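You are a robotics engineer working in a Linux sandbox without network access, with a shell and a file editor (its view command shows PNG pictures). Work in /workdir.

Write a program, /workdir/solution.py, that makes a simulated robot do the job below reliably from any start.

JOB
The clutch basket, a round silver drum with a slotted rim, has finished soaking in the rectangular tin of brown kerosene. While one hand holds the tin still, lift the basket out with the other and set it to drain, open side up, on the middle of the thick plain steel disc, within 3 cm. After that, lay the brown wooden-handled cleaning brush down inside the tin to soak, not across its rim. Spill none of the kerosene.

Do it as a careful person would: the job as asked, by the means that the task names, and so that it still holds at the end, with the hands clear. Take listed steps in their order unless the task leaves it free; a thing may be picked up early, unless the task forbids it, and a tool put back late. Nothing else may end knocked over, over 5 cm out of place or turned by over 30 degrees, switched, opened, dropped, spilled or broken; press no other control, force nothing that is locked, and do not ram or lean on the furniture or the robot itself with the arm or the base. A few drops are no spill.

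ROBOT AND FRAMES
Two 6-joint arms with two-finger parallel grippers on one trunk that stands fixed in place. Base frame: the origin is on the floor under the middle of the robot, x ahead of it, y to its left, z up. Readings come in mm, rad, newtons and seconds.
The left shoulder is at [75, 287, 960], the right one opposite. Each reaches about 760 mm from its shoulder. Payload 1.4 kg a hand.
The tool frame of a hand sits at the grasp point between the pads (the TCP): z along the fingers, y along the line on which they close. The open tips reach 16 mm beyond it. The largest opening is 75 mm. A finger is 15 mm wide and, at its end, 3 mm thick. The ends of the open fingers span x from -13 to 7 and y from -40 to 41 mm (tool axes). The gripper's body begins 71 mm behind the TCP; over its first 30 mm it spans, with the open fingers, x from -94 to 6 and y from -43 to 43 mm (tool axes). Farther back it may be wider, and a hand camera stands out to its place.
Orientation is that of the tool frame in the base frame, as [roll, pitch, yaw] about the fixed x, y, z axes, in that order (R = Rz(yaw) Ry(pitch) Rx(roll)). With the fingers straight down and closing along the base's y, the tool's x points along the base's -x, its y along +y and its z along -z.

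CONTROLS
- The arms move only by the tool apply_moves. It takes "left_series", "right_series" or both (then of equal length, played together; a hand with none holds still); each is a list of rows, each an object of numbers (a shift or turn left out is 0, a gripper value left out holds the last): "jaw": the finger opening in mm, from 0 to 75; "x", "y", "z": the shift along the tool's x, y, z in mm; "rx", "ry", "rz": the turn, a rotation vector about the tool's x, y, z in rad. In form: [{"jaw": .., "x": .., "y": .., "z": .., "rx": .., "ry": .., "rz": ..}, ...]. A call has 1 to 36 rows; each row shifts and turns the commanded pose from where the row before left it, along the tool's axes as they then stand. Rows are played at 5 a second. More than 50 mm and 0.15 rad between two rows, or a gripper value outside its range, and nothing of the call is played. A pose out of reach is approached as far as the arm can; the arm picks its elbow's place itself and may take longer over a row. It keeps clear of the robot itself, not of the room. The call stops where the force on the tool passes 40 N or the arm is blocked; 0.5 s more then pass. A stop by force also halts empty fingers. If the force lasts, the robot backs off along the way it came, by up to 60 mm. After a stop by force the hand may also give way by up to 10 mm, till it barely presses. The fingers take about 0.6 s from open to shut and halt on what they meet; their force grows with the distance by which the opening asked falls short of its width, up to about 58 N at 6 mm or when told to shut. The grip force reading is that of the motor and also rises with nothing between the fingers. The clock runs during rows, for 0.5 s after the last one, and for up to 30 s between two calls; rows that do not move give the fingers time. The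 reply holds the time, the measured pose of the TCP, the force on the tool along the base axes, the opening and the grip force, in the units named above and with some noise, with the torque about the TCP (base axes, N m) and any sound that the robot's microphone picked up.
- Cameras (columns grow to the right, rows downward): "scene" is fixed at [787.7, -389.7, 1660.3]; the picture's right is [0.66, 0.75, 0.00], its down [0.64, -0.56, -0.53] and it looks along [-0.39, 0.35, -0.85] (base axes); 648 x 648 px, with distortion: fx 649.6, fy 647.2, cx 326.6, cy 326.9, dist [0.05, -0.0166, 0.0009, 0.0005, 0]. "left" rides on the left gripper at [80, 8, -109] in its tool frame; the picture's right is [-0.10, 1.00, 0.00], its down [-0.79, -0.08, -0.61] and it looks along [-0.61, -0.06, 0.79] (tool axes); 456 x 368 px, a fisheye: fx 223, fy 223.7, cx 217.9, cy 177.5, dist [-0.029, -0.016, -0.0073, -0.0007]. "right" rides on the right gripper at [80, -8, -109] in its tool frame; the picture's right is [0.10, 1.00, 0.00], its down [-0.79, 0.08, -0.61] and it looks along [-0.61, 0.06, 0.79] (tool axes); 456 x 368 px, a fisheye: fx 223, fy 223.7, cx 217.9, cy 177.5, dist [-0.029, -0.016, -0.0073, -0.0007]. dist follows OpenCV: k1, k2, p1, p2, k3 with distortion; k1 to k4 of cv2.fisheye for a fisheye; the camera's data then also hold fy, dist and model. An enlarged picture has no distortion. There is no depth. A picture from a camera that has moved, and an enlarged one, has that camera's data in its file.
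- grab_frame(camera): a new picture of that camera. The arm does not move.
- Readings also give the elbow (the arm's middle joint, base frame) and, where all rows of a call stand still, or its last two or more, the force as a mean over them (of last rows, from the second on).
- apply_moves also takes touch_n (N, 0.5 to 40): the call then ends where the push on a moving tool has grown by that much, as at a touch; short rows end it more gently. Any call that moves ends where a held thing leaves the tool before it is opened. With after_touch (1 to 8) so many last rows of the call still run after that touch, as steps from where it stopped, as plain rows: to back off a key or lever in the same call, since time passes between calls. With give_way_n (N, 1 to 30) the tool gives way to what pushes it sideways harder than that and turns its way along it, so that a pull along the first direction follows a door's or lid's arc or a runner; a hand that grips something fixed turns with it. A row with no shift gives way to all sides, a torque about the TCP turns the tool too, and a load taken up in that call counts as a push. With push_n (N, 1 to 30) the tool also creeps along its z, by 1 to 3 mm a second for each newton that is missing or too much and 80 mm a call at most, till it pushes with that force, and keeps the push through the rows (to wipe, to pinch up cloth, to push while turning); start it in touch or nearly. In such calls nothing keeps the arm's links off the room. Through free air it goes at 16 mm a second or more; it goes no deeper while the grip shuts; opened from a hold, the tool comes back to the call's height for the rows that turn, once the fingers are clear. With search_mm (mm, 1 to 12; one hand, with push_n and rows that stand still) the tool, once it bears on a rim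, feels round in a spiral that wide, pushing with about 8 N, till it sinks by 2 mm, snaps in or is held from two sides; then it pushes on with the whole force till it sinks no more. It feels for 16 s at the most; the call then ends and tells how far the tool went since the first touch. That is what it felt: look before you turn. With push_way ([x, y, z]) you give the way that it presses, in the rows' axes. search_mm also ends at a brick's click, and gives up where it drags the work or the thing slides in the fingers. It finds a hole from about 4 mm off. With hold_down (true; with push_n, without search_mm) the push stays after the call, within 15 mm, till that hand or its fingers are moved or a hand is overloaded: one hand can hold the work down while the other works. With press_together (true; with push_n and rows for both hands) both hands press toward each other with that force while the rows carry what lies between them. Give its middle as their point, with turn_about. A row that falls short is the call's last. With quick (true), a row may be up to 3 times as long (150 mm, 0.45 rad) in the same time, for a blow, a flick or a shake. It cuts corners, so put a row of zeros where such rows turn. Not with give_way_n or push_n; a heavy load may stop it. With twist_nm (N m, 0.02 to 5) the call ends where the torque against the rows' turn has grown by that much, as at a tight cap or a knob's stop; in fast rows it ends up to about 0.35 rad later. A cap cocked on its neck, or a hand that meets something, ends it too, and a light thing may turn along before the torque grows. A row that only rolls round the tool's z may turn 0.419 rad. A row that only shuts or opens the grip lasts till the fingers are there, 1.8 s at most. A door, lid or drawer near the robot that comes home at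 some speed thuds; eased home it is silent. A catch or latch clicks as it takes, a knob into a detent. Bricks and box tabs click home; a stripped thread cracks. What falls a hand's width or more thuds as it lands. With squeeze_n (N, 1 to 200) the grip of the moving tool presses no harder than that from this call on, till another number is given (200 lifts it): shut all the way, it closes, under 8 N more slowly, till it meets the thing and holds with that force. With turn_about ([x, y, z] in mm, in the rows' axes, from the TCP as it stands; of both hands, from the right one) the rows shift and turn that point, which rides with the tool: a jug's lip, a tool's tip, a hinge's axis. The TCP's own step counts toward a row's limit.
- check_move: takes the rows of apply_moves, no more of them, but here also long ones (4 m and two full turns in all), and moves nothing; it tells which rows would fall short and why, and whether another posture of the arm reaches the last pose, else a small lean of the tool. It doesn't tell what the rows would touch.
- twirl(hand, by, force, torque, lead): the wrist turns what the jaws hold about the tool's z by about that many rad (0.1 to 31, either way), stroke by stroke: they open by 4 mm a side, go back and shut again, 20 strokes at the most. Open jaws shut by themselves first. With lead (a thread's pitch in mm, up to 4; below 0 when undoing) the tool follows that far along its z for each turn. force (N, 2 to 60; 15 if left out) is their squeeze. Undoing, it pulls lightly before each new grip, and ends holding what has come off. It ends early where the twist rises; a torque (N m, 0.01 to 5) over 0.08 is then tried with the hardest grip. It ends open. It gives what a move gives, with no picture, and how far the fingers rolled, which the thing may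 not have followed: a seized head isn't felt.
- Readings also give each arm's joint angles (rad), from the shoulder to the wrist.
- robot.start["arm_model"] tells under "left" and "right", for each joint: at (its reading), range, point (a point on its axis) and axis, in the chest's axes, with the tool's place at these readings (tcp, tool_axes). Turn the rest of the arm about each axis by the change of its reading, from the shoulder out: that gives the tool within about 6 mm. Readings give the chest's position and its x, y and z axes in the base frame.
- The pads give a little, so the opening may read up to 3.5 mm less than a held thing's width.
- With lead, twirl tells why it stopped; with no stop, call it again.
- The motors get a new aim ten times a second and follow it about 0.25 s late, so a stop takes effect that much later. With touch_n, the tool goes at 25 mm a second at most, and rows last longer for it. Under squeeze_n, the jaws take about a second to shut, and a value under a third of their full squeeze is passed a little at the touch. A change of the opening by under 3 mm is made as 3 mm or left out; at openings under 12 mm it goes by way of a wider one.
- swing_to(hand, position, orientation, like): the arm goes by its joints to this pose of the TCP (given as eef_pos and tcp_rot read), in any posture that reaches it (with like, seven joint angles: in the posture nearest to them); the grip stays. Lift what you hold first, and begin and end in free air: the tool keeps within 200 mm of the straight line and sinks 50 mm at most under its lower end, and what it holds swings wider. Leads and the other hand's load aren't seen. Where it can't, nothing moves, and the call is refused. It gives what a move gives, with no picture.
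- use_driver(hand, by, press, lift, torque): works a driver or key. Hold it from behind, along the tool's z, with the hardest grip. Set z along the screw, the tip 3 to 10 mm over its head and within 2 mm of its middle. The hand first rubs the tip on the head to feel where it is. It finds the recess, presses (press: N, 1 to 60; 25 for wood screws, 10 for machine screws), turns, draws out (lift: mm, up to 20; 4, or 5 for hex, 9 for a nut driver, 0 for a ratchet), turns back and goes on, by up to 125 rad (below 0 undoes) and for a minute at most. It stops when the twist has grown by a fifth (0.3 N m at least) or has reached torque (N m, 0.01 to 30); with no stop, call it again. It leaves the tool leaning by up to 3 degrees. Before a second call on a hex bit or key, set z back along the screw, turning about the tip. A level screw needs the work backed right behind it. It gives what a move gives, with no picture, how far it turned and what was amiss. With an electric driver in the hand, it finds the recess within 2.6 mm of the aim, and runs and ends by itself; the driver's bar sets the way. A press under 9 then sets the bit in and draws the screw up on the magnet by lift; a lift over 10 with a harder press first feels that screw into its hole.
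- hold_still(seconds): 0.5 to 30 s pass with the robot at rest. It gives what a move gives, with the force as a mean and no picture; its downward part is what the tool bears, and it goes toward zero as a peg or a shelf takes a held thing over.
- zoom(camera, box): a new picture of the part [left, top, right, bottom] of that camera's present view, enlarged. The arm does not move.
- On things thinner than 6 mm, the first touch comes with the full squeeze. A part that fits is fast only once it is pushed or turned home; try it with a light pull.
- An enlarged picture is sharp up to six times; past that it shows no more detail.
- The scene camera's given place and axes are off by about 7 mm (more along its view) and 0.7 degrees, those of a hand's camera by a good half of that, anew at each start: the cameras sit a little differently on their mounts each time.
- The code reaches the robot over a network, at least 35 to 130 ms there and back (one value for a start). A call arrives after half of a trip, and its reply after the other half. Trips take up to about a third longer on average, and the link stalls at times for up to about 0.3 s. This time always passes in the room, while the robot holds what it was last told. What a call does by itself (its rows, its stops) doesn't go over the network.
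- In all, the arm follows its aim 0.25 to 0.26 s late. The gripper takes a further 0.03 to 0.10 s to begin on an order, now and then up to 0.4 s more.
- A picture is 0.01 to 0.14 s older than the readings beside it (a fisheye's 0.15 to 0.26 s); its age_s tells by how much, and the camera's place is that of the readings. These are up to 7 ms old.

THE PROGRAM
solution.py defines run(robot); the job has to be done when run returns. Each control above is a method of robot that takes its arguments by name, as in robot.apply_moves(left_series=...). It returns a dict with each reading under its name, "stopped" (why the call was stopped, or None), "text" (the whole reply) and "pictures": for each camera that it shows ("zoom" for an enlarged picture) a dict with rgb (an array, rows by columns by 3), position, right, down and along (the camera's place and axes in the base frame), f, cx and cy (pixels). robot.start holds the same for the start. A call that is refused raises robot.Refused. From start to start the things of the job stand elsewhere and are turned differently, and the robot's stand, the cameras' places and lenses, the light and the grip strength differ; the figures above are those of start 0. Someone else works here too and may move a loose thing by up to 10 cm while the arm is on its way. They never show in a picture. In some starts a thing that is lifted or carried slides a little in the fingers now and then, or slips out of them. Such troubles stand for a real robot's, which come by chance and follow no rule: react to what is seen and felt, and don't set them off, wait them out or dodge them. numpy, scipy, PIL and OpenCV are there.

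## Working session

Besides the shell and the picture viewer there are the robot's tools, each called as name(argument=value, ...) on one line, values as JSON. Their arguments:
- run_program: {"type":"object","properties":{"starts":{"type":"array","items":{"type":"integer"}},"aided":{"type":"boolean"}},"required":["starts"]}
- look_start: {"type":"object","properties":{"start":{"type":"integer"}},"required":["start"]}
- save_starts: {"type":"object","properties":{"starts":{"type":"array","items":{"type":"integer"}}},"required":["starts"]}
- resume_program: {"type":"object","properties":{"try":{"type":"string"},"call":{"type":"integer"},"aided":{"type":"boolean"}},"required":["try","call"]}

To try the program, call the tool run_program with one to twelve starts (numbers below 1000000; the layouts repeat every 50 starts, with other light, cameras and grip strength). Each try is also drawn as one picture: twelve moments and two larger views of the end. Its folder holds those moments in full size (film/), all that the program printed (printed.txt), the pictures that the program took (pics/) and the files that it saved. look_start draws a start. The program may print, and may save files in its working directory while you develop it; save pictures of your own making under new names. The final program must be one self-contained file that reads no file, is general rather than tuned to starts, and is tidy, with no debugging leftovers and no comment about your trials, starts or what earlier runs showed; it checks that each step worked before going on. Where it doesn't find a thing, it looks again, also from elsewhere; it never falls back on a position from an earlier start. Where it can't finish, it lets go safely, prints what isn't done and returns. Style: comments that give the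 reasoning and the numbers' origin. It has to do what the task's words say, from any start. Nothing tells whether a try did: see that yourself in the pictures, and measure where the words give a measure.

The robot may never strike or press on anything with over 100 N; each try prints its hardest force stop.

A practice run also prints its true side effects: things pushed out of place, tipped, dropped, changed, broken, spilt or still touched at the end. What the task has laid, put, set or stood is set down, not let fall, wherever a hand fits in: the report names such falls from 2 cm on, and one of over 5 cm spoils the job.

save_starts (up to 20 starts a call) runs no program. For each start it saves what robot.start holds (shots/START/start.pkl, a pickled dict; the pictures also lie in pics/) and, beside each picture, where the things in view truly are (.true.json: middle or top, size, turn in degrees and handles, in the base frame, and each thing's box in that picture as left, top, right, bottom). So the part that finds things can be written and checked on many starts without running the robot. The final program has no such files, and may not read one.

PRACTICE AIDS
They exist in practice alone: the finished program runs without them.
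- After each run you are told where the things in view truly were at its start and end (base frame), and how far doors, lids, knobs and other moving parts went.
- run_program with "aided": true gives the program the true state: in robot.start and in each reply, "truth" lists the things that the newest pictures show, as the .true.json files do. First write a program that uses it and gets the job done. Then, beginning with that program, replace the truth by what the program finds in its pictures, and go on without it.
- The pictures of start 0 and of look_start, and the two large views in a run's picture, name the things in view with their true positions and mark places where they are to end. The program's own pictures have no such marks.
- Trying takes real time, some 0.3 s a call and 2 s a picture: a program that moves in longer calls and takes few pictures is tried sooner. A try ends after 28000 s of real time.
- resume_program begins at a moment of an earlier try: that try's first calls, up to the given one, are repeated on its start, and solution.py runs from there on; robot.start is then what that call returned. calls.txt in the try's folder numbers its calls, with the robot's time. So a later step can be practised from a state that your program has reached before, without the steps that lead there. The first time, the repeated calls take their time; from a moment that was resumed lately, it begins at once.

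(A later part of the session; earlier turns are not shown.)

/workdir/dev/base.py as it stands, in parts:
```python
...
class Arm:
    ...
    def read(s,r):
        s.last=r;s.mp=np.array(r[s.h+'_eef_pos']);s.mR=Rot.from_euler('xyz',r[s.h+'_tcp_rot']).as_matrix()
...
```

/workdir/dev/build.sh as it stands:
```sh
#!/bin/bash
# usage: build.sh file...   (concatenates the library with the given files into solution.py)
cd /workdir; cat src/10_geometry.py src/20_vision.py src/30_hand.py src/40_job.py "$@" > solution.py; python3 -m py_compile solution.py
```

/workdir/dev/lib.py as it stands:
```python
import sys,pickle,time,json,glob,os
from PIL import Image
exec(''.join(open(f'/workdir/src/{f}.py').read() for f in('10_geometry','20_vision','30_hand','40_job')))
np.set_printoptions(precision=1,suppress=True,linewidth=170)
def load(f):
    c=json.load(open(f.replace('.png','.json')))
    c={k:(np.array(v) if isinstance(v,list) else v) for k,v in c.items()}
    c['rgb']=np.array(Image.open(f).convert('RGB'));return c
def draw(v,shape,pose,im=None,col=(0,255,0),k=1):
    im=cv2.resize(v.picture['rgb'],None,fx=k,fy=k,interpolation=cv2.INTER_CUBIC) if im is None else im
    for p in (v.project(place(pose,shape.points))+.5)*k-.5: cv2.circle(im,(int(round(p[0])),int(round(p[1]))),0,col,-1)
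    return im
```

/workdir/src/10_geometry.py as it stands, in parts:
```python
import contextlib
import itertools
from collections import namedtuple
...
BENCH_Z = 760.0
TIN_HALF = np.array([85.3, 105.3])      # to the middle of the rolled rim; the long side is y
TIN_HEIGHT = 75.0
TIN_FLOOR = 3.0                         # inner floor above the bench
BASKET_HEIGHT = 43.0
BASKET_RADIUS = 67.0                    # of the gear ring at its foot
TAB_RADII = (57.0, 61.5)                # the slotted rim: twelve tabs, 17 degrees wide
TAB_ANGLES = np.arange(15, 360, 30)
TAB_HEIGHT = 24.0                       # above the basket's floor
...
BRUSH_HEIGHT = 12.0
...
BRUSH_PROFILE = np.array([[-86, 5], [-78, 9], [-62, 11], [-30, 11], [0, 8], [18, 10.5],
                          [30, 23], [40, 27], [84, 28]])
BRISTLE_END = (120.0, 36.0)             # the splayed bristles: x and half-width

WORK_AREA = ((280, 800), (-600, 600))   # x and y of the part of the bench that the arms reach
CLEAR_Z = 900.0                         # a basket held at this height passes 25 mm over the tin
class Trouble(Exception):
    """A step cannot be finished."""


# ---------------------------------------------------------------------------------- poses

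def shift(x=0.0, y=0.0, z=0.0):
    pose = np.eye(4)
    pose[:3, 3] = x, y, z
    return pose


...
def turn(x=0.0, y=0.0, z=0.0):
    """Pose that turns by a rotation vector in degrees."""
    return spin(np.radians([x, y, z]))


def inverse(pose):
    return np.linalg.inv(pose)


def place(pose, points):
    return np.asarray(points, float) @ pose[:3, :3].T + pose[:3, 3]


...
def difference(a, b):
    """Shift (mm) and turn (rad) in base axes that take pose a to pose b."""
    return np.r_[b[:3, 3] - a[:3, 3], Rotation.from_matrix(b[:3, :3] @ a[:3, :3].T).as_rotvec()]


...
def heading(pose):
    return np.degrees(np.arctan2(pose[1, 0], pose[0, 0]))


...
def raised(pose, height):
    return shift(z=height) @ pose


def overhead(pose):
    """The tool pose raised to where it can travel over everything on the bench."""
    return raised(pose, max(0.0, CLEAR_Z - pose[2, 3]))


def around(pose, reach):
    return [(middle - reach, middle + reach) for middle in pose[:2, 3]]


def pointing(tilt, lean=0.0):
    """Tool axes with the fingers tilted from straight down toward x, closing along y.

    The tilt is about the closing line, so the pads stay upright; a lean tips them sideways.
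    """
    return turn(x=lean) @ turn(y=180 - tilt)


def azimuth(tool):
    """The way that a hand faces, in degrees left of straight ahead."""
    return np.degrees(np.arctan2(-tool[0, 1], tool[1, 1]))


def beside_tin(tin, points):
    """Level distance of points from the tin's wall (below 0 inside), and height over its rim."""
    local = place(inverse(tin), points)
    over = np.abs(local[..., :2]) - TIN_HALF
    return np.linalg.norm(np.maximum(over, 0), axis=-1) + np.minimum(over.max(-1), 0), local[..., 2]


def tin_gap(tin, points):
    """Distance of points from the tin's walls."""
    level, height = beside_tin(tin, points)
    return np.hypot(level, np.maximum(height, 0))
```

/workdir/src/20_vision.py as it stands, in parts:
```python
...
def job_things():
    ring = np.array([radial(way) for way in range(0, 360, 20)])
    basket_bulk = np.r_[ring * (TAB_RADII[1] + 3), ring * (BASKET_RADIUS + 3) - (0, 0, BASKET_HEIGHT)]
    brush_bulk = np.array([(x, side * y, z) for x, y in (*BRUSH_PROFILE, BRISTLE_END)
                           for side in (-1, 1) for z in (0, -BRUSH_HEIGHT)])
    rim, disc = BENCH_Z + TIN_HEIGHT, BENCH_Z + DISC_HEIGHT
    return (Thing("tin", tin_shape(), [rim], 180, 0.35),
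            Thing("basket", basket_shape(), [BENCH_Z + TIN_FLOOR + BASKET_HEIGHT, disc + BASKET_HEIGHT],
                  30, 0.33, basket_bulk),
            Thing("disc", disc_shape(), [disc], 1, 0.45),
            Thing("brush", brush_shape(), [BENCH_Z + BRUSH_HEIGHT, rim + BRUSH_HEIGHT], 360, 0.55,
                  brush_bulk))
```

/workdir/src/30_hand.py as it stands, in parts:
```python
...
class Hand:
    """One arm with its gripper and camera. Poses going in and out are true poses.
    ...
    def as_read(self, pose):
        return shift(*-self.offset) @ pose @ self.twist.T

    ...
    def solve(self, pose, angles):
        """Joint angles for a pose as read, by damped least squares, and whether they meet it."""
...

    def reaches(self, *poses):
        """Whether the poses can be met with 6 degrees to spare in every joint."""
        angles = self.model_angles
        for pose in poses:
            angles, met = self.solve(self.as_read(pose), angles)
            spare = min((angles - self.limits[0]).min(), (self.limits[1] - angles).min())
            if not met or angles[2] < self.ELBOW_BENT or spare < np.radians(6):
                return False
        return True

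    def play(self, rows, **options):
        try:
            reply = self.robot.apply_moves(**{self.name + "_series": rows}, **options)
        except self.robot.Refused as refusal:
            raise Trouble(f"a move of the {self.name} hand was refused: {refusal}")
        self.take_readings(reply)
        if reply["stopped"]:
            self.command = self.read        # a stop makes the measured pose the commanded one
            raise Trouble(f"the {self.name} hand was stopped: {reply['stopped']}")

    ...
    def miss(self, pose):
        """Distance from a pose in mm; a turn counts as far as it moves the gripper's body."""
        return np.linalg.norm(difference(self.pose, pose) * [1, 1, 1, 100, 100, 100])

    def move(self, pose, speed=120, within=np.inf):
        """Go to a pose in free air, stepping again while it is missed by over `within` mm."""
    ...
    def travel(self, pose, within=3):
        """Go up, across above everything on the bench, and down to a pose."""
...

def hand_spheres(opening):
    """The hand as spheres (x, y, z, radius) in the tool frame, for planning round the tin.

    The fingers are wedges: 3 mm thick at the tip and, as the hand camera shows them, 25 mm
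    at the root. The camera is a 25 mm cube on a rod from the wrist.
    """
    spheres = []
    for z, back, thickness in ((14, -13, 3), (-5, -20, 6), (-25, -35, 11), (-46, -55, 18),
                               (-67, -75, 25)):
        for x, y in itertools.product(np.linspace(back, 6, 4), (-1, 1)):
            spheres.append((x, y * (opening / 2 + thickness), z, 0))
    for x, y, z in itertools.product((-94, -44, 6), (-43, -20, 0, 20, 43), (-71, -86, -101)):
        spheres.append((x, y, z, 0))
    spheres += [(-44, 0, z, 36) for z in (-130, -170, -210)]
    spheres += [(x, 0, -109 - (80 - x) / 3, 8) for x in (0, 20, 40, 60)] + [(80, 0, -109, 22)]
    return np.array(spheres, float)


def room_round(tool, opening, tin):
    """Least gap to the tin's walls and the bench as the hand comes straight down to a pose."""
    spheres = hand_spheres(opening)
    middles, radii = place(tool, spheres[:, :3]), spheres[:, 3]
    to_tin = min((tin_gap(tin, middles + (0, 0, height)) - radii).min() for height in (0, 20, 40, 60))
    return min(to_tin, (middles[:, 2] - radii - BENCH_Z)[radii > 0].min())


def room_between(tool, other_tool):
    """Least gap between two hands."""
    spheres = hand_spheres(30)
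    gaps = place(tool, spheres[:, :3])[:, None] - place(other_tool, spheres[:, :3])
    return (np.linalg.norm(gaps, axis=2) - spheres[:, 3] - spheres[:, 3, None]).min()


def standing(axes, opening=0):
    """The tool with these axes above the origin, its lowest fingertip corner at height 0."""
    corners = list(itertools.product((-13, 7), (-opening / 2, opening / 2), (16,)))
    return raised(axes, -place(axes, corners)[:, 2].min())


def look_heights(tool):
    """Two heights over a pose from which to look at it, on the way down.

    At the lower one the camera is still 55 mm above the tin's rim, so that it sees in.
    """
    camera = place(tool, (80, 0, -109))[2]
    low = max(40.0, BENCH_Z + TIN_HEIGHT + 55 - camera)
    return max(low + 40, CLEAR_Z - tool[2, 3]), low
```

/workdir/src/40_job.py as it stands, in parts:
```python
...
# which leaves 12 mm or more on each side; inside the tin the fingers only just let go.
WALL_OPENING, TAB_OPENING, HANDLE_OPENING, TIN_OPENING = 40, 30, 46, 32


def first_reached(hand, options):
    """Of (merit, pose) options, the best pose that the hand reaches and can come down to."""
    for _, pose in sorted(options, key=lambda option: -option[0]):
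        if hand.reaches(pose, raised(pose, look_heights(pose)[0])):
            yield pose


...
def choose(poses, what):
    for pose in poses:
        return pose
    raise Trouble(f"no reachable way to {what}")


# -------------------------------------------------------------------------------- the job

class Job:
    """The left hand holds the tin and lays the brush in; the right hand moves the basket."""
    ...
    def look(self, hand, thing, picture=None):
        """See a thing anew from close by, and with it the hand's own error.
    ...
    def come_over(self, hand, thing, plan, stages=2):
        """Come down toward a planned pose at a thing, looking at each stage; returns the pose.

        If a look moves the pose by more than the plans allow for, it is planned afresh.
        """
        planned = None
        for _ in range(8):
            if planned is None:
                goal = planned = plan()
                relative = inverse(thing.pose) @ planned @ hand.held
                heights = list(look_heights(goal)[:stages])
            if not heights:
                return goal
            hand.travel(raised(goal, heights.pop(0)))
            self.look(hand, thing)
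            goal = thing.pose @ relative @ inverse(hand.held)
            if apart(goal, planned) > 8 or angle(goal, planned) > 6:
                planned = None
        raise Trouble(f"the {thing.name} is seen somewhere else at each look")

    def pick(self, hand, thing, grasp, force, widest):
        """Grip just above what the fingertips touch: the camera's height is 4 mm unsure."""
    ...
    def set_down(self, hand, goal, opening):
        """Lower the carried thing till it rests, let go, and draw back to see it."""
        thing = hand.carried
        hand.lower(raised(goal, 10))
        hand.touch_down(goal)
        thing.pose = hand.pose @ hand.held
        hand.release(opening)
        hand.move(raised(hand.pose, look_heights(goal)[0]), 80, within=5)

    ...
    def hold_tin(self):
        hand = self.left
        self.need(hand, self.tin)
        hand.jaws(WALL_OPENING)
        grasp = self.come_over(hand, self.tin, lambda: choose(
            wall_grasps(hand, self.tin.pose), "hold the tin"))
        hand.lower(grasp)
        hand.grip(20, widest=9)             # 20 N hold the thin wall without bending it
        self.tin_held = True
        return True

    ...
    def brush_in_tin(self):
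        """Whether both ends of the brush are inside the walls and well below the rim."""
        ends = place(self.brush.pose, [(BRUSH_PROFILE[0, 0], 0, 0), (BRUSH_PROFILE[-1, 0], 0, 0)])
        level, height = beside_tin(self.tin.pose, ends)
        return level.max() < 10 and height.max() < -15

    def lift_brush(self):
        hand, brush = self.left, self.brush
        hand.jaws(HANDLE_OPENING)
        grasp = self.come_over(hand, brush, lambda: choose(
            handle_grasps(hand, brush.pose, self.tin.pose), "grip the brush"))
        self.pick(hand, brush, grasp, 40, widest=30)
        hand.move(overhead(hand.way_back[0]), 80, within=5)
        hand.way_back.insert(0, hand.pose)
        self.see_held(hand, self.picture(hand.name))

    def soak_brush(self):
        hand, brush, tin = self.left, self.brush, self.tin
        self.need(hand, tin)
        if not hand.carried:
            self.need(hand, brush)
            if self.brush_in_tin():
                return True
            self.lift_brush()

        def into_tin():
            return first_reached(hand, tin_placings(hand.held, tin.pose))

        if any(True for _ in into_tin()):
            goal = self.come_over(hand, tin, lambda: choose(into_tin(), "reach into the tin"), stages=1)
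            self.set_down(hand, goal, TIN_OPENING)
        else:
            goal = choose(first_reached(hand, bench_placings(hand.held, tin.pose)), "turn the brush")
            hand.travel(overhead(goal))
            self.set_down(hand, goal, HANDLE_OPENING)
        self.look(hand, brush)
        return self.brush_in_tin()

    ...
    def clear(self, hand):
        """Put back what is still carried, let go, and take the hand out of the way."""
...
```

```bash
cd /workdir; python3 - <<'E'
p='src/10_geometry.py';s=open(p).read()
a=s.index('def pointing(');b=s.index('def azimuth(')
s=s[:a]+'''def pointing(tilt):
    """Tool axes with upright pads closing along y, the fingers tilted from down toward x."""
    return turn(y=180 - tilt)


'''+s[b:]
s=s.replace('''TIN_FLOOR = 3.0                         # inner floor above the bench
''','''TIN_FLOOR = 3.0                         # inner floor above the bench
KEROSENE_DEPTH = 38.0                   # at most: the tips of the basket's rim stand out of it
''')
open(p,'w').write(s)

p='src/30_hand.py';s=open(p).read()
a=s.index('def room_round');b=s.index('def room_between')
s=s[:a]+'''def room_round(tool, opening, tin):
    """Least gap to the tin's walls as the hand comes straight down to a pose.

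    All but the fingers must also stay above the bench and out of the kerosene.
    """
    spheres = hand_spheres(opening)
    middles, radii = place(tool, spheres[:, :3]), spheres[:, 3]
    to_walls = min((tin_gap(tin, middles + (0, 0, up)) - radii).min() for up in (0, 20, 40, 60))
    ground = BENCH_Z + KEROSENE_DEPTH * (beside_tin(tin, middles)[0] < 0)
    return min(to_walls, (middles[:, 2] - radii - ground)[spheres[:, 2] < -70].min())


'''+s[b:]
a=s.index('def standing');b=s.index('def look_heights')
s=s[:a]+'''def standing(tilt):
    """A tilted tool above the origin, with the lowest edge of its fingertips at height 0."""
    return raised(pointing(tilt), -place(pointing(tilt), [(-13, 0, 16), (7, 0, 16)])[:, 2].min())


'''+s[b:]
s=s.replace('''def hand_spheres(opening):''','''@functools.lru_cache
def hand_spheres(opening):''')
a=s.index('    def reaches(');b=s.index('    def play(')
s=s[:a]+'''    def reaches(self, pose):
        """Whether a pose and the way down to it can be met with 6 degrees to spare in each joint."""
        angles = self.model_angles
        for height in (0, look_heights(pose)[0]):
            angles, met = self.solve(self.as_read(raised(pose, height)), angles)
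            spare = min((angles - self.limits[0]).min(), (self.limits[1] - angles).min())
            if not met or angles[2] < self.ELBOW_BENT or spare < np.radians(6):
                return False
        return True

'''+s[b:]
open(p,'w').write(s)

p='src/40_job.py';s=open(p).read()
a=s.index('def first_reached');b=s.index('# ----------------------------------------------------------------------------'+'---- the job')
s=s[:a]+'''def choose(hand, options):
    """The first pose of the best option (merit, pose, later poses) whose poses are all reached."""
    reached = {}
    for _, *poses in sorted(options, key=lambda option: -option[0]):
        for pose in poses:
            if id(pose) not in reached:
                reached[id(pose)] = hand.reaches(pose)
            if not reached[id(pose)]:
                break
        else:
            return poses[0]
    raise OutOfReach(f"the {hand.name} hand does not reach that far")


def wall_grasps(tin):
    """Pinches of the tin's left wall, 20 mm short of its middle and 26 mm deep."""
    quarters = round(-heading(tin) / 90)
    wall = tin @ turn(z=90 * quarters) @ shift(-20, TIN_HALF[(quarters + 1) % 2], -10)
    return [(-tilt, wall @ pointing(tilt)) for tilt in range(10, 56, 3)]


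def tab_grasps(basket, disc, tin, other_tool):
    """Pinches of one tab of the rim, fingertips on the basket's floor, with a way to the disc.

    The basket is wider than the jaws open, so it hangs from one side and only a deep grip
    keeps it level. The less the hand is tilted, the better its camera sees into the tin.
    """
    options = []
    for tab, facing, tilt in itertools.product(TAB_ANGLES, (90, -90), range(26, 60, 4)):
        pose = (basket @ turn(z=tab) @ shift(np.mean(TAB_RADII), 0, -TAB_HEIGHT) @ turn(z=facing)
                @ standing(tilt))
        if abs(azimuth(pose)) > 80 or room_between(pose, other_tool) < 30:
            continue
        room = room_round(pose, TAB_OPENING, tin)
        if room > 0:
            merit = min(room, 12) - 0.2 * tilt - 0.03 * abs(azimuth(pose))
            # The scene camera may have seen the disc up to 25 mm too near.
            for farther in (0, 25):
                ends = disc_placings(pose, inverse(pose) @ basket, shift(farther) @ disc, tin)
                options += [(merit + farther / 5, pose, end) for _, end in ends]
    return options


def disc_placings(tool, held, disc, tin):
    """Tool poses that stand the held basket on the middle of the disc, the less turned the better."""
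    on_disc = shift(*disc[:3, 3]) @ turn(z=heading(tool @ held)) @ shift(z=BASKET_HEIGHT)
    options = [(-abs(yaw), on_disc @ turn(z=yaw) @ inverse(held)) for yaw in range(-60, 61, 20)]
    return [option for option in options if room_round(option[1], TAB_OPENING, tin) > 10]


# The brush (206 mm) fits into the tin (170 x 210 mm) with room to spare only near a diagonal.
# Its yaw and its middle in the tin's frame, and the gap that this leaves to the walls in mm;
# the same holds mirrored into the other three corners.
BRUSH_BERTHS = ((-55, -18, 18, 8), (-60, -9, 17, 5), (-65, 1, 16, 3))


def tin_placings(held, tin):
    """Tool poses that lay the held brush on the tin's floor, the roomier the better."""
    floor = TIN_FLOOR + BRUSH_HEIGHT - TIN_HEIGHT
    head = shift(BRUSH_PROFILE[-1, 0])
    options = []
    for (yaw, x, y, gap), mirror, end in itertools.product(BRUSH_BERTHS, (1, -1), (0, 180)):
        berth = tin @ turn(z=end) @ shift(x, mirror * y, floor) @ turn(z=mirror * yaw)
        # Tipping the head down lets the hand stand steeper, clear of the rim, in a far tin.
        for dip in (0, 6):
            pose = berth @ head @ turn(y=dip) @ inverse(head) @ inverse(held)
            if abs(azimuth(pose)) < 100:
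                # The brush floats, so it is enough if the hand gets to within 5 mm of the floor.
                room = room_round(raised(pose, 5), TIN_OPENING, tin)
                if room > 1:
                    options.append((min(room, 8) + 0.7 * gap - 0.3 * dip, pose))
    return options


def bench_placings(held, tin):
    """Tool poses that lay the brush down left of the tin, turned for a grasp that fits into it.

    That is 480 mm ahead, where the wrist turns farthest either way.
    """
    options = []
    for y, yaw in itertools.product((260, 330), range(-115, -30, 15)):
        pose = shift(480, tin[1, 3] + y, BENCH_Z + BRUSH_HEIGHT) @ turn(z=yaw) @ inverse(held)
        if abs(azimuth(pose)) < 120 and room_round(pose, HANDLE_OPENING, tin) > 15:
            options.append((-0.1 * abs(yaw - BRUSH_BERTHS[0][0]) - 0.01 * y, pose))
    return options


def handle_grasps(brush, tin):
    """Grasps across the brush's handle, with a way into the tin or else to a better place.

    Only a hand that faces along the brush, with the right tilt, gets down into the tin. The
    hand may come at the handle askew where it must: the closing jaws turn the light brush.
    """
    options = []
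    for x, facing, tilt in itertools.product((-30, -45, -15), (0, 180), range(8, 57, 6)):
        spot, tool = shift(x, 0, -BRUSH_HEIGHT), turn(z=facing) @ standing(tilt)
        held = inverse(spot @ tool)
        ends = tin_placings(held, tin) + [(merit - 3, end) for merit, end in bench_placings(held, tin)]
        for skew in (0, -15, 15, -30, 30, -40, 40):
            pose = brush @ spot @ turn(z=skew) @ tool
            swings_free = skew == 0 or tin_gap(tin, place(pose @ held, BRUSH_OUTLINE)).min() > 15
            if abs(azimuth(pose)) < 120 and swings_free and room_round(pose, HANDLE_OPENING, tin) > 4:
                # The handle is widest at -30 mm, and the camera sees the brush best at 26 degrees.
                merit = -0.015 * skew ** 2 - 0.05 * abs(x + 30) - 0.05 * abs(tilt - 26)
                options += [(merit + end_merit, pose, end) for end_merit, end in ends]
    return options


'''+s[b:]
open(p,'w').write(s)
p='src/10_geometry.py';s=open(p).read()
s=s.replace('import itertools','import functools\nimport itertools')
s=s.replace('''BRISTLE_END = (120.0, 36.0)             # the splayed bristles: x and half-width
''','''# With the splayed bristles, which end at 120 mm, 36 mm to each side.
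BRUSH_OUTLINE = np.array([(x, side * y, 0) for x, y in (*BRUSH_PROFILE, (120, 36)) for side in (-1, 1)])
''')
s=s.replace('''    """A step cannot be finished."""
''','''    """A step cannot be finished."""


class OutOfReach(Trouble):
    """None of the planned poses can be reached."""
''')
open(p,'w').write(s)
p='src/20_vision.py';s=open(p).read()
a=s.index('    brush_bulk = ');b=s.index('    rim, disc =')
s=s[:a]+"    brush_bulk = np.r_[BRUSH_OUTLINE, BRUSH_OUTLINE - (0, 0, BRUSH_HEIGHT)]\n"+s[b:]
open(p,'w').write(s)
E
cat > dev/t_plan.py <<'E'
from lib import *
class Rb:
    start=pickle.load(open('shots/0/start.pkl','rb'))
L,R=Hand(Rb,'left'),Hand(Rb,'right')
def desc(p):
    z=p[:3,2];return f"az{azimuth(p):.0f} t{np.degrees(np.arccos(-z[2])):.0f}"
def ch(h,o):
    try: return choose(h,o)
    except Trouble: return None
def brush_plan(brush,tin):
    out=[];t0=time.time()
    for k in range(4):
        g=ch(L,handle_grasps(brush,tin))
        if g is None: out.append(f'y{heading(brush):.0f} NOGRASP');break
        skew=(azimuth(g)-heading(brush)+90)%180-90;x=(inverse(brush)@g)[0,3]
        out.append(f"[y{heading(brush):.0f} s{x:.0f} k{skew:.0f} {desc(g)}]")
        held=inverse(g)@brush@shift(x)@turn(z=skew)@shift(-x)
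        p=ch(L,tin_placings(held,tin))
        if p is not None: out.append(f"tin {desc(p)} room {room_round(raised(p,5),32,tin):.0f}");break
        p=choose(L,bench_placings(held,tin));brush=p@held
    else: out.append('LOOP')
    return ' '.join(out)+f' {time.time()-t0:.1f}s'
if __name__=='__main__':
  for s in map(int,sys.argv[1:]):
    T={t['name'].split()[-1]:t for t in json.load(open(f'shots/{s}/pics/000_scene.true.json'))['things']}
    tin=shift(*T['tin']['centre'][:2],835);basket=raised(tin,-29);disc=shift(*T['disc']['centre'][:2],786);brush=shift(*T['brush']['centre'][:2],772)@turn(z=T['brush']['yaw'])
    t0=time.time();w=choose(L,wall_grasps(tin));g=choose(R,tab_grasps(basket,disc,tin,w))
    d=ch(R,disc_placings(g,inverse(g)@basket,disc,tin))
    print(s,tin[:2,3],desc(w),'|',desc(g),round(room_round(g,30,tin)),'|',desc(d) if d is not None else 'NONE',f'{time.time()-t0:.1f}s |',brush[:2,3],brush_plan(brush,tin),flush=True)
E
(python3 dev/t_plan.py $(seq 0 19) > dev/o1.txt 2>&1 &  python3 dev/t_plan.py $(seq 20 39) > dev/o2.txt 2>&1; wait); cat dev/o1.txt dev/o2.txt
```

```text
0 [560.  20.] az-0 t19 | az-15 t34 20 | az-15 t34 0.1s | [501. 243.] [y112 s-30 k-30 az82 t20] tin az-55 t20 room 10 1.5s
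1 [610. -30.] az-0 t34 | az-15 t42 15 | az-15 t42 0.2s | [684. 243.] y105 NOGRASP 1.2s
2 [610.  20.] az-0 t28 | az-15 t46 10 | az-15 t46 0.2s | [512. 241.] [y-125 s-30 k0 az55 t14] [y-70 s-30 k0 az-70 t32] tin az-55 t32 room 5 1.9s
3 [610.  70.] az-0 t25 | az15 t50 5 | az15 t50 0.2s | [489. 348.] [y-129 s-30 k0 az51 t26] [y-70 s-30 k0 az-70 t32] tin az-55 t32 room 5 2.5s
4 [510.  70.] az-0 t10 | az-15 t30 19 | az-15 t30 0.1s | [504. 306.] [y-6 s-30 k0 az-6 t20] tin az-55 t20 room 10 0.2s
5 [560.  20.] az-0 t19 | az-15 t34 20 | az-15 t34 0.1s | [499. 276.] [y40 s-30 k0 az40 t20] tin az-55 t20 room 10 0.3s
6 [510. -30.] az-0 t13 | az-15 t26 18 | az-15 t26 0.1s | [420. 304.] [y-49 s-30 k0 az-49 t20] tin az-55 t20 room 10 0.3s
7 [510.  20.] az-0 t10 | az-15 t26 18 | az-15 t26 0.1s | [453. 388.] [y-71 s-30 k0 az-71 t20] tin az-55 t20 room 10 0.3s
8 [560.  70.] az-0 t13 | az-15 t42 15 | az-15 t42 0.1s | [568. 351.] [y-19 s-30 k0 az-19 t20] tin az-55 t20 room 10 0.2s
9 [560. -30.] az-0 t22 | az-15 t26 18 | az-15 t26 0.1s | [590. 191.] [y1 s-30 k0 az1 t26] tin az-55 t26 room 8 0.2s
10 [610.  70.] az-0 t25 | az15 t50 5 | az15 t50 0.2s | [521. 359.] [y-136 s-30 k0 az44 t26] [y-70 s-30 k0 az-70 t32] tin az-55 t32 room 5 2.0s
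11 [510.  70.] az-0 t10 | az-15 t30 19 | az-15 t30 0.1s | [499. 315.] [y-178 s-30 k0 az2 t32] tin az-55 t32 room 15 0.3s
12 [610. -30.] az-0 t34 | az-15 t42 15 | az-15 t42 0.2s | [646. 196.] [y176 s-30 k-0 az-4 t44] [y-85 s-15 k0 az-85 t44] tin az-55 t44 room 4 2.4s
13 [560.  70.] az-0 t13 | az-15 t42 15 | az-15 t42 0.2s | [543. 459.] [y-102 s-30 k0 az78 t32] tin az-60 t38 room 13 0.6s
14 [560.  20.] az-0 t19 | az-15 t34 20 | az-15 t34 0.1s | [601. 248.] [y129 s-30 k-0 az-51 t38] [y-85 s-30 k0 az-85 t20] tin az-55 t20 room 10 1.3s
15 [610. -30.] az-0 t34 | az-15 t38 20 | az-15 t38 0.2s | [524. 265.] [y-22 s-15 k0 az-22 t44] tin az-55 t44 room 4 1.0s
16 [560.  70.] az-0 t13 | az-15 t42 15 | az-15 t42 0.2s | [593. 302.] [y176 s-30 k-0 az-4 t32] tin az-60 t38 room 13 0.4s
17 [560.  20.] az-0 t19 | az-15 t34 20 | az-15 t34 0.1s | [460. 300.] [y2 s-30 k0 az2 t20] tin az-55 t20 room 10 0.2s
18 [560. -30.] az-0 t22 | az-15 t26 18 | az-15 t26 0.1s | [497. 360.] [y-106 s-30 k30 az-76 t26] tin az-55 t26 room 8 1.7s
19 [610.  20.] az-0 t28 | az-15 t46 10 | az-15 t46 0.2s | [514. 238.] [y-42 s-30 k0 az-42 t32] tin az-55 t32 room 5 0.4s
20 [560. -30.] az-0 t22 | az-15 t26 18 | az-15 t26 0.1s | [476. 185.] [y170 s-30 k0 az-10 t20] [y-70 s-30 k0 az-70 t26] tin az-55 t26 room 8 1.6s
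21 [510.  20.] az-0 t10 | az-15 t26 18 | az-15 t26 0.1s | [378. 260.] [y-98 s-30 k0 az-98 t20] tin az-55 t20 room 10 0.3s
22 [510. -30.] az-0 t13 | az-15 t26 18 | az-15 t26 0.1s | [400. 147.] [y10 s-30 k0 az10 t20] tin az-55 t20 room 10 0.2s
23 [510.  20.] az-0 t10 | az-15 t26 18 | az-15 t26 0.1s | [537. 292.] [y-30 s-30 k0 az-30 t20] tin az-55 t20 room 10 0.2s
24 [510.  70.] az-0 t10 | az-15 t30 19 | az-15 t30 0.1s | [431. 424.] [y-106 s-30 k0 az74 t32] tin az-55 t32 room 15 0.3s
25 [560. -30.] az-0 t22 | az-15 t38 20 | az-15 t38 0.2s | [578. 189.] [y10 s-30 k0 az10 t26] tin az-55 t26 room 8 0.3s
26 [560.  20.] az-0 t19 | az-15 t34 20 | az-15 t34 0.1s | [450. 267.] [y-110 s-30 k15 az-95 t20] tin az-55 t20 room 10 0.8s
27 [510.  20.] az-0 t10 | az-15 t26 18 | az-15 t26 0.1s | [420. 229.] [y142 s-15 k0 az-38 t32] tin az-55 t32 room 11 0.3s
28 [560. -30.] az-0 t22 | az-15 t26 18 | az-15 t26 0.1s | [603. 235.] [y-119 s-30 k-15 az46 t38] [y-85 s-30 k0 az-85 t26] tin az-55 t26 room 8 1.6s
29 [560.  20.] az-0 t19 | az-15 t34 20 | az-15 t34 0.1s | [397. 188.] [y92 s-30 k-15 az77 t20] tin az-55 t20 room 10 0.6s
30 [610.  20.] az-0 t28 | az-15 t46 10 | az-15 t46 0.2s | [580. 227.] [y-151 s-30 k0 az29 t32] [y-70 s-30 k0 az-70 t32] tin az-55 t32 room 5 1.5s
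31 [510. -30.] az-0 t13 | az-15 t26 18 | az-15 t26 0.1s | [563. 196.] [y141 s-30 k0 az-39 t32] tin az-60 t38 room 13 0.5s
32 [560.  20.] az-0 t19 | az-15 t34 20 | az-15 t34 0.1s | [459. 274.] [y114 s-15 k-30 az84 t26] tin az-55 t26 room 6 1.6s
33 [560.  20.] az-0 t19 | az-15 t34 20 | az-15 t34 0.1s | [544. 239.] [y35 s-30 k0 az35 t20] tin az-55 t20 room 10 0.2s
34 [560.  20.] az-0 t19 | az-15 t34 20 | az-15 t34 0.1s | [514. 310.] [y156 s-30 k-0 az-24 t14] [y-70 s-30 k0 az-70 t20] tin az-55 t20 room 10 1.5s
35 [610.  20.] az-0 t28 | az-15 t46 10 | az-15 t46 0.2s | [520. 291.] [y-16 s-30 k0 az-16 t32] tin az-55 t32 room 5 0.5s
36 [560.  20.] az-0 t19 | az-15 t34 20 | az-15 t34 0.1s | [513. 302.] [y-179 s-30 k0 az1 t14] [y-70 s-30 k0 az-70 t20] tin az-55 t20 room 10 1.5s
37 [560.  20.] az-0 t19 | az-15 t34 20 | az-15 t34 0.1s | [452. 361.] [y-119 s-30 k30 az-89 t20] tin az-55 t20 room 10 1.4s
38 [560.  70.] az-0 t13 | az-15 t42 15 | az-15 t42 0.2s | [498. 357.] [y43 s-30 k0 az43 t20] tin az-55 t20 room 10 0.3s
39 [560.  20.] az-0 t19 | az-15 t34 20 | az-15 t34 0.1s | [593. 325.] [y-161 s-30 k0 az19 t32] [y-70 s-30 k0 az-70 t20] tin az-55 t20 room 10 1.1s
```

```bash
cd /workdir; cat > dev/x.py <<'E'
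from t_plan import *
T={t['name'].split()[-1]:t for t in json.load(open(f'shots/1/pics/000_scene.true.json'))['things']}
tin=shift(*T['tin']['centre'][:2],835);brush=shift(*T['brush']['centre'][:2],772)@turn(z=T['brush']['yaw'])
for x, facing, tilt, skew in itertools.product((-45,-30,-15,0), (0, 180), range(-10, 63, 6),(0,-15,15,-30,30,-40,40,50)):
    pose=brush@shift(x, 0, -BRUSH_HEIGHT) @ turn(z=facing+skew) @ standing(tilt)
    a,met=L.solve(pose,L.model_angles)
    if abs(azimuth(pose))<130 and met and x in(-15,-30):
        b,m2=L.solve(raised(pose,look_heights(pose)[0]),a)
        print(x,facing,tilt,skew,round(room_round(pose,46,tin)),L.reaches(pose),np.degrees(a).round(),np.degrees(b).round(),m2)
E
python3 dev/x.py
```

```text
-30 180 38 50 32 False [  6.  78.  31.  35.  78. -15.] [  6.  65.  31.  48.  78. -15.] False
-30 180 44 30 17 False [  3.  79.  31.  35.  62. -33.] [  3.  65.  31.  49.  62. -33.] False
-30 180 44 40 17 False [  4.  72.  45.  24.  69. -24.] [  4.  75.  10.  56.  69. -23.] False
-30 180 44 50 17 False [  5.  69.  51.  17.  76. -15.] [  5.  65.  29.  43.  76. -15.] True
-30 180 50 30 2 False [  2.  72.  48.  19.  58. -31.] [  2.  71.  17.  51.  58. -31.] False
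-30 180 50 40 2 False [  3.  68.  58.   9.  66. -22.] [  3.  59.  40.  35.  66. -22.] True
-30 180 50 50 2 True [  5.  65.  63.   3.  75. -13.] [  5.  55.  49.  28.  75. -13.] True
-30 180 56 15 -13 False [ -1.  83.  28.  34.  43. -45.] [ -1.  64.  31.  49.  43. -45.] False
-30 180 56 30 -13 True [  1.  69.  58.   6.  55. -29.] [  1.  59.  40.  34.  55. -29.] True
-30 180 56 40 -13 True [  2.  65.  67.  -3.  63. -20.] [  2.  53.  53.  23.  63. -20.] True
-30 180 56 50 -13 True [  4.  63.  72.  -9.  73. -12.] [  4.  49.  60.  16.  73. -12.] True
-30 180 62 15 -28 False [ -2.  78.  42.  19.  39. -42.] [ -2.  69.  20.  50.  39. -42.] False
-30 180 62 30 -28 True [ -0.  68.  66.  -6.  51. -25.] [ -0.  53.  52.  22.  51. -25.] True
-30 180 62 40 -28 True [  1.  65.  74. -16.  61. -17.] [  1.  48.  63.  12.  61. -17.] True
-30 180 62 50 -28 True [  4.  63.  79. -22.  71. -10.] [  4.  45.  69.   6.  71. -10.] True
-15 180 38 40 32 False [  3.  80.  25.  41.  71. -26.] [  3.  76.   8.  63.  71. -26.] False
-15 180 38 50 32 False [  4.  75.  37.  32.  77. -17.] [  4.  76.   7.  61.  77. -17.] False
-15 180 44 30 17 False [  1.  76.  35.  33.  61. -35.] [  1.  65.  31.  50.  61. -34.] False
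-15 180 44 40 17 False [  2.  71.  48.  22.  68. -25.] [  2.  73.  14.  54.  68. -25.] True
-15 180 44 50 17 False [  4.  68.  54.  16.  75. -16.] [  4.  62.  36.  41.  75. -16.] True
-15 180 50 30 2 False [  0.  71.  50.  19.  57. -33.] [  0.  68.  22.  50.  57. -33.] True
-15 180 50 40 2 True [  2.  66.  60.   9.  65. -23.] [  2.  58.  43.  34.  65. -23.] True
-15 180 50 50 2 True [  3.  64.  66.   2.  73. -14.] [  3.  53.  52.  27.  73. -14.] True
-15 180 56 15 -13 False [ -3.  81.  31.  34.  43. -47.] [ -3.  64.  31.  51.  43. -47.] False
-15 180 56 30 -13 True [ -1.  68.  60.   6.  53. -30.] [ -1.  58.  43.  34.  53. -30.] True
-15 180 56 40 -13 True [  1.  64.  69.  -4.  62. -21.] [  1.  51.  56.  22.  62. -21.] True
-15 180 56 50 -13 True [  3.  62.  74. -10.  72. -13.] [  3.  48.  63.  16.  72. -13.] True
-15 180 62 15 -28 False [ -4.  77.  44.  20.  38. -44.] [ -4.  78.   2.  61.  38. -43.] False
-15 180 62 30 -28 True [ -2.  67.  67.  -6.  50. -27.] [ -2.  52.  54.  22.  50. -27.] True
-15 180 62 40 -28 True [ -0.  64.  75. -16.  59. -18.] [ -0.  47.  65.  12.  59. -18.] True
-15 180 62 50 -28 True [  2.  62.  81. -22.  70. -11.] [  2.  44.  71.   5.  70. -11.] True
```

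```bash
cd /workdir; python3 - <<'E'
p='src/10_geometry.py';s=open(p).read()
a=s.index('def overhead(');b=s.index('def around(')
s=s[:a]+s[b:]
open(p,'w').write(s)

p='src/30_hand.py';s=open(p).read()
a=s.index('    def reaches(');b=s.index('    def play(')
s=s[:a]+'''    def reaches(self, pose):
        """Whether a pose can be met with the elbow bent and 6 degrees to spare in each joint."""
        angles, met = self.solve(self.as_read(pose), self.model_angles)
        spare = min((angles - self.limits[0]).min(), (self.limits[1] - angles).min())
        return met and angles[2] > self.ELBOW_BENT and spare > np.radians(6)

    def over(self, pose, height=None):
        """A pose raised, by default clear of all things, and drawn back if the arm is too short."""
        height = max(0.0, CLEAR_Z - pose[2, 3]) if height is None else height
        poses = [shift(-back * height, 0, height) @ pose for back in (0, 0.1, 0.2, 0.3, 0.4)]
        return next(filter(self.reaches, poses), poses[0])

'''+s[b:]
s=s.replace('overhead(','self.over(')
open(p,'w').write(s)

p='src/40_job.py';s=open(p).read()
s=s.replace('''    return [(-tilt, wall @ pointing(tilt)) for tilt in range(10, 56, 3)]''','''    return [(-tilt, wall @ pointing(tilt), raised(wall, 50) @ pointing(tilt))
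            for tilt in range(10, 56, 3)]''')
s=s.replace('''                options += [(merit + farther / 5, pose, end) for _, end in ends]''','''                options += [(merit + farther / 5, pose, lifted, *end) for _, *end in ends]''')
s=s.replace('''            # The scene camera may have seen''','''            lifted = raised(pose, CLEAR_Z - pose[2, 3])
            # The scene camera may have seen''')
s=s.replace('''    options = [(-abs(yaw), on_disc @ turn(z=yaw) @ inverse(held)) for yaw in range(-60, 61, 20)]
    return [option for option in options if room_round(option[1], TAB_OPENING, tin) > 10]''','''    poses = {yaw: on_disc @ turn(z=yaw) @ inverse(held) for yaw in range(-60, 61, 20)}
    return [(-abs(yaw), pose, raised(pose, 50)) for yaw, pose in poses.items()
            if room_round(pose, TAB_OPENING, tin) > 10]''')
s=s.replace('''0.3 * dip, pose))''','''0.3 * dip, pose, raised(pose, 110)))''')
s=s.replace('''range(8, 57, 6)):
        spot''','''(8, 14, 20, 26, 32, 38, 43, 47)):
        spot''')
s=s.replace('''        ends = tin_placings(held, tin) + [(merit - 3, end) for merit, end in bench_placings(held, tin)]''','''        ends = tin_placings(held, tin) + bench_placings(held, tin)''')
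s=s.replace('''                options += [(merit + end_merit, pose, end) for end_merit, end in ends]''','''                options += [(merit + end_merit, pose, *end) for end_merit, *end in ends]''')
s=s.replace('''    That is 480 mm ahead, where the wrist turns farthest either way.
''','''    That is 480 mm ahead, where the wrist turns farthest either way. All rank below the tin.
''')
s=s.replace("options.append((-0.1 * abs(yaw - BRUSH_BERTHS[0][0]) - 0.01 * y, pose))","options.append((-0.1 * abs(yaw - BRUSH_BERTHS[0][0]) - 0.02 * y, pose))")
s=s.replace("hand.travel(raised(goal, heights.pop(0)))","hand.travel(hand.over(goal, heights.pop(0)))")
s=s.replace("overhead(","hand.over(")
s=s.replace("hand.move(raised(hand.pose, look_heights(goal)[0]), 80, within=5)","hand.move(hand.over(hand.pose), 80, within=5)")
s=s.replace('''lambda: choose(
            wall_grasps(hand, self.tin.pose), "hold the tin"))''','''lambda: wall_grasps(self.tin.pose))''')
s=s.replace('''lambda: choose(
            tab_grasps(hand, basket.pose, self.tin.pose, self.left), "grip the basket"))''','''lambda: tab_grasps(
            basket.pose, self.disc.pose, self.tin.pose, self.left.pose))''')
s=s.replace('''lambda: choose(
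                disc_placings(hand, hand.held, disc.pose, self.tin.pose), "reach the disc"), stages=1)''','''lambda: disc_placings(
                hand.pose, hand.held, disc.pose, self.tin.pose), stages=1)''')
s=s.replace('''lambda: choose(
            handle_grasps(hand, brush.pose, self.tin.pose), "grip the brush"))''','''lambda: handle_grasps(brush.pose, self.tin.pose))''')
s=s.replace("goal = planned = plan()","goal = planned = choose(hand, plan())")
a=s.index("\n        def into_tin():");b=s.index("        self.look(hand, brush)\n        return self.brush_in_tin()")
s=s[:a]+'''        try:
            goal = self.come_over(hand, tin, lambda: tin_placings(hand.held, tin.pose), stages=1)
            opening = TIN_OPENING
        except OutOfReach:
            goal, opening = choose(hand, bench_placings(hand.held, tin.pose)), HANDLE_OPENING
            hand.travel(hand.over(goal))
        self.set_down(hand, goal, opening)
'''+s[b:]
s=s.replace('''        self.pick(hand, brush, grasp, 40, widest=30)
''','''        self.pick(hand, brush, grasp, 40, widest=32)
        # The jaws have turned the handle straight and drawn it into their middle.
        along, skew = place(hand.held, (0, 0, 0)), (azimuth(hand.pose) - heading(brush.pose) + 90) % 180 - 90
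        gripped = place(inverse(brush.pose), hand.pose[:3, 3])[0]
        straight = (shift(*hand.pose[:2, 3], brush.pose[2, 3]) @ turn(z=heading(brush.pose) + skew)
                    @ shift(-gripped))
        hand.held = inverse(hand.pose) @ straight
''').replace("along, skew = place(hand.held, (0, 0, 0)), (az","skew = (az")
s=s.replace("WALL_OPENING, TAB_OPENING, HANDLE_OPENING, TIN_OPENING = 40, 30, 46, 32","WALL_OPENING, TAB_OPENING, HANDLE_OPENING, TIN_OPENING = 40, 30, 56, 32")
open(p,'w').write(s)
E
(python3 dev/t_plan.py $(seq 0 19) > dev/o1.txt 2>&1 &  python3 dev/t_plan.py $(seq 20 39) > dev/o2.txt 2>&1; wait); cat dev/o1.txt dev/o2.txt | sed 's/az-0 //' | cut -d'|' -f1,2,4
```

```text
0 [560.  20.] t16 | az-15 t34 20 | [501. 243.] [y112 s-30 k-15 az97 t20] tin az-55 t20 room 10 0.5s
1 [610. -30.] t31 | az-15 t38 20 | [684. 243.] [y105 s-30 k40 az-35 t43] [y-85 s-15 k0 az-85 t47] tin az-55 t41 room 6 2.4s
2 [610.  20.] t28 | az-15 t46 10 | [512. 241.] [y-125 s-30 k0 az55 t14] [y-70 s-30 k0 az-70 t32] tin az-55 t32 room 5 1.8s
3 [610.  70.] t22 | az15 t50 5 | [489. 348.] [y-129 s-30 k0 az51 t26] [y-70 s-30 k0 az-70 t32] tin az-55 t32 room 5 2.3s
4 [510.  70.] t10 | az-15 t30 19 | [504. 306.] [y-6 s-30 k0 az-6 t20] tin az-55 t20 room 10 0.2s
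5 [560.  20.] t16 | az-15 t34 20 | [499. 276.] [y40 s-30 k0 az40 t20] tin az-55 t20 room 10 0.2s
6 [510. -30.] t10 | az-15 t26 18 | [420. 304.] [y-49 s-30 k0 az-49 t20] tin az-55 t20 room 10 0.2s
7 [510.  20.] t10 | az-15 t26 18 | [453. 388.] [y-71 s-30 k0 az-71 t20] tin az-55 t20 room 10 0.2s
8 [560.  70.] t13 | az-15 t42 15 | [568. 351.] [y-19 s-30 k0 az-19 t20] tin az-55 t20 room 10 0.2s
9 [560. -30.] t19 | az-15 t26 18 | [590. 191.] [y1 s-30 k0 az1 t26] tin az-55 t26 room 8 0.2s
10 [610.  70.] t22 | az15 t50 5 | [521. 359.] [y-136 s-30 k0 az44 t26] [y-70 s-30 k0 az-70 t32] tin az-55 t32 room 5 1.8s
11 [510.  70.] t10 | az-15 t30 19 | [499. 315.] [y-178 s-30 k0 az2 t32] tin az-55 t32 room 15 0.2s
12 [610. -30.] t31 | az-15 t42 15 | [646. 196.] [y176 s-30 k-0 az-4 t38] [y-85 s-15 k0 az-85 t47] tin az-55 t41 room 6 2.0s
13 [560.  70.] t13 | az-15 t42 15 | [543. 459.] [y-102 s-30 k0 az78 t32] tin az-60 t38 room 13 0.6s
14 [560.  20.] t16 | az-15 t34 20 | [601. 248.] [y129 s-30 k-0 az-51 t26] [y-70 s-30 k0 az-70 t20] tin az-55 t20 room 10 1.2s
15 [610. -30.] t31 | az-15 t38 20 | [524. 265.] [y-22 s-15 k0 az-22 t47] tin az-55 t41 room 6 0.8s
16 [560.  70.] t13 | az-15 t42 15 | [593. 302.] [y176 s-30 k-0 az-4 t32] tin az-60 t38 room 13 0.4s
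17 [560.  20.] t16 | az-15 t34 20 | [460. 300.] [y2 s-30 k0 az2 t20] tin az-55 t20 room 10 0.2s
18 [560. -30.] t19 | az-15 t26 18 | [497. 360.] [y-106 s-30 k15 az-91 t26] tin az-55 t26 room 8 0.6s
19 [610.  20.] t28 | az-15 t46 10 | [514. 238.] [y-42 s-30 k0 az-42 t32] tin az-55 t32 room 5 0.4s
20 [560. -30.] t19 | az-15 t26 18 | [476. 185.] [y170 s-30 k0 az-10 t26] [y-85 s-30 k0 az-85 t26] tin az-55 t26 room 8 1.4s
21 [510.  20.] t10 | az-15 t26 18 | [378. 260.] [y-98 s-30 k0 az-98 t20] tin az-55 t20 room 10 0.2s
22 [510. -30.] t10 | az-15 t26 18 | [400. 147.] [y10 s-30 k0 az10 t20] tin az-55 t20 room 10 0.2s
23 [510.  20.] t10 | az-15 t26 18 | [537. 292.] [y-30 s-30 k0 az-30 t20] tin az-55 t20 room 10 0.2s
24 [510.  70.] t10 | az-15 t30 19 | [431. 424.] [y-106 s-30 k0 az74 t32] tin az-55 t32 room 15 0.2s
25 [560. -30.] t19 | az-15 t34 20 | [578. 189.] [y10 s-30 k0 az10 t26] tin az-55 t26 room 8 0.2s
26 [560.  20.] t16 | az-15 t34 20 | [450. 267.] [y-110 s-30 k15 az-95 t20] tin az-55 t20 room 10 0.7s
27 [510.  20.] t10 | az-15 t26 18 | [420. 229.] [y142 s-15 k0 az-38 t32] tin az-55 t32 room 11 0.2s
28 [560. -30.] t19 | az-15 t26 18 | [603. 235.] [y-119 s-45 k0 az61 t38] [y-85 s-30 k0 az-85 t26] tin az-55 t26 room 8 1.4s
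29 [560.  20.] t16 | az-15 t34 20 | [397. 188.] [y92 s-30 k-15 az77 t20] tin az-55 t20 room 10 0.6s
30 [610.  20.] t28 | az-15 t46 10 | [580. 227.] [y-151 s-30 k0 az29 t26] [y-70 s-30 k0 az-70 t32] tin az-55 t32 room 5 1.5s
31 [510. -30.] t10 | az-15 t26 18 | [563. 196.] [y141 s-15 k0 az-39 t32] tin az-55 t38 room 6 0.6s
32 [560.  20.] t16 | az-15 t34 20 | [459. 274.] [y114 s-15 k-30 az84 t26] tin az-55 t26 room 6 1.4s
33 [560.  20.] t16 | az-15 t34 20 | [544. 239.] [y35 s-30 k0 az35 t20] tin az-55 t20 room 10 0.2s
34 [560.  20.] t16 | az-15 t34 20 | [514. 310.] [y156 s-30 k-0 az-24 t14] [y-70 s-30 k0 az-70 t20] tin az-55 t20 room 10 1.3s
35 [610.  20.] t28 | az-15 t46 10 | [520. 291.] [y-16 s-30 k0 az-16 t32] tin az-55 t32 room 5 0.4s
36 [560.  20.] t16 | az-15 t34 20 | [513. 302.] [y-179 s-30 k0 az1 t14] [y-70 s-30 k0 az-70 t20] tin az-55 t20 room 10 1.3s
37 [560.  20.] t16 | az-15 t34 20 | [452. 361.] [y-119 s-30 k30 az-89 t20] tin az-55 t20 room 10 1.2s
38 [560.  70.] t13 | az-15 t42 15 | [498. 357.] [y43 s-30 k0 az43 t20] tin az-55 t20 room 10 0.2s
39 [560.  20.] t16 | az-15 t34 20 | [593. 325.] [y-161 s-30 k0 az19 t26] [y-70 s-30 k0 az-70 t20] tin az-55 t20 room 10 1.0s
```

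```bash
cd /workdir; cat > dev/wrap.py <<'E'


# ---- development logging only
import pickle, time, copy
np.set_printoptions(precision=1, suppress=True, linewidth=200)
LOG = open('log.txt', 'w'); REC = []; TRUTH = {}; NOW = [0]
def note(*a): print(f'{NOW[0]:5.1f}', *a, file=LOG, flush=True)
def D(a, b): return difference(a, b) * [1, 1, 1, 57.3, 57.3, 57.3]
def desc(p): return f"{p[:3,3]} az{azimuth(p):.0f} t{np.degrees(np.arccos(-p[2,2])):.0f}"
def tdesc(p): return f"{p[:3,3]} y{heading(p):.0f} s{np.degrees(np.arccos(min(1,p[2,2]))):.0f}"
def tr(n):
    t = TRUTH.get(n)
    return '' if not t else f"T{t['centre']} y{t.get('yaw')} s{t.get('tilt')}"
def wrap(owner, name, after):
    old = getattr(owner, name)
    def new(*a, **k):
        try: r = old(*a, **k)
        except Trouble as e:
            note('  !', name, e); raise
        after(r, *a, **k); return r
    setattr(owner, name, new)
_pic = Job.picture
def picture(self, camera):
    r = self.robot.grab_frame(camera=camera); TRUTH.clear()
    TRUTH.update({t['name'].split()[-1]: t for t in r.get('truth', [])})
    return r['pictures'][camera]
Job.picture = picture
_tr = Hand.take_readings
def take(self, reply): NOW[0] = reply.get('t', 0); _tr(self, reply)
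Hand.take_readings = take
def rec(kind, view, **k):
    REC.append(dict(kind=kind, picture=dict(view.picture), camera=view.camera, tool=view.tool, doubt=view.doubt, open=view.open.copy(), truth=dict(TRUTH), **k))
    return len(REC) - 1
def a_spot(r, self, thing, view, area):
    n = rec('spot', view, name=thing.name, pose=thing.pose, area=area, tin=self.tin.pose, result=tuple(r))
    note(f'#{n} spot', thing.name, view.hand.name if view.hand else 'scene', f'm{r.merit:.2f}', tdesc(r.pose), 'hand', D(view.tool, r.tool), tr(thing.name))
wrap(Job, 'spot', a_spot)
_sh = Job.see_held
def see_held(self, hand, picture):
    global fit
    before = hand.pose @ hand.held; old = fit; got = []
    def f(*a, **k): got.append((a[0], old(*a, **k))); return got[-1][1]
    fit = f
    try: _sh(self, hand, picture)
    finally: fit = old
    view, r = got[-1]
    n = rec('held', view, name=hand.carried.name, pose=before, tin=self.tin.pose, result=tuple(r))
    note(f'#{n} held', hand.carried.name, f'm{r.merit:.2f}', tdesc(r.pose), 'slid', D(before, r.pose), 'open', hand.opening, tr(hand.carried.name))
Job.see_held = see_held
wrap(Hand, 'touch_down', lambda r, h, p: note(h.name, f'touch {r:.1f}', D(p, h.pose)))
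wrap(Hand, 'grip', lambda r, h, *a, **k: note(h.name, 'grip', h.opening))
wrap(Hand, 'release', lambda r, h, *a, **k: note(h.name, 'release', desc(h.pose)))
wrap(Hand, 'lower', lambda r, h, p: note(h.name, 'lowered', desc(p), D(p, h.pose)))
def a_move(r, h, p, *a, **k):
    if h.miss(p) > 6: note(h.name, 'MISS', desc(p), D(p, h.pose), np.degrees(h.load))
wrap(Hand, 'move', a_move)
wrap(Hand, 'play', lambda *a, **k: None)
_choose = choose
def choose(hand, options):
    p = _choose(hand, options); note(hand.name, 'plan', desc(p)); return p
_run = run
def run(robot):
    t0 = time.process_time()
    try: _run(robot)
    finally:
        note('cpu', round(time.process_time() - t0)); pickle.dump(REC, open('rec.pkl', 'wb'))
E
dev/build.sh dev/wrap.py
```

```text
(no output)
```

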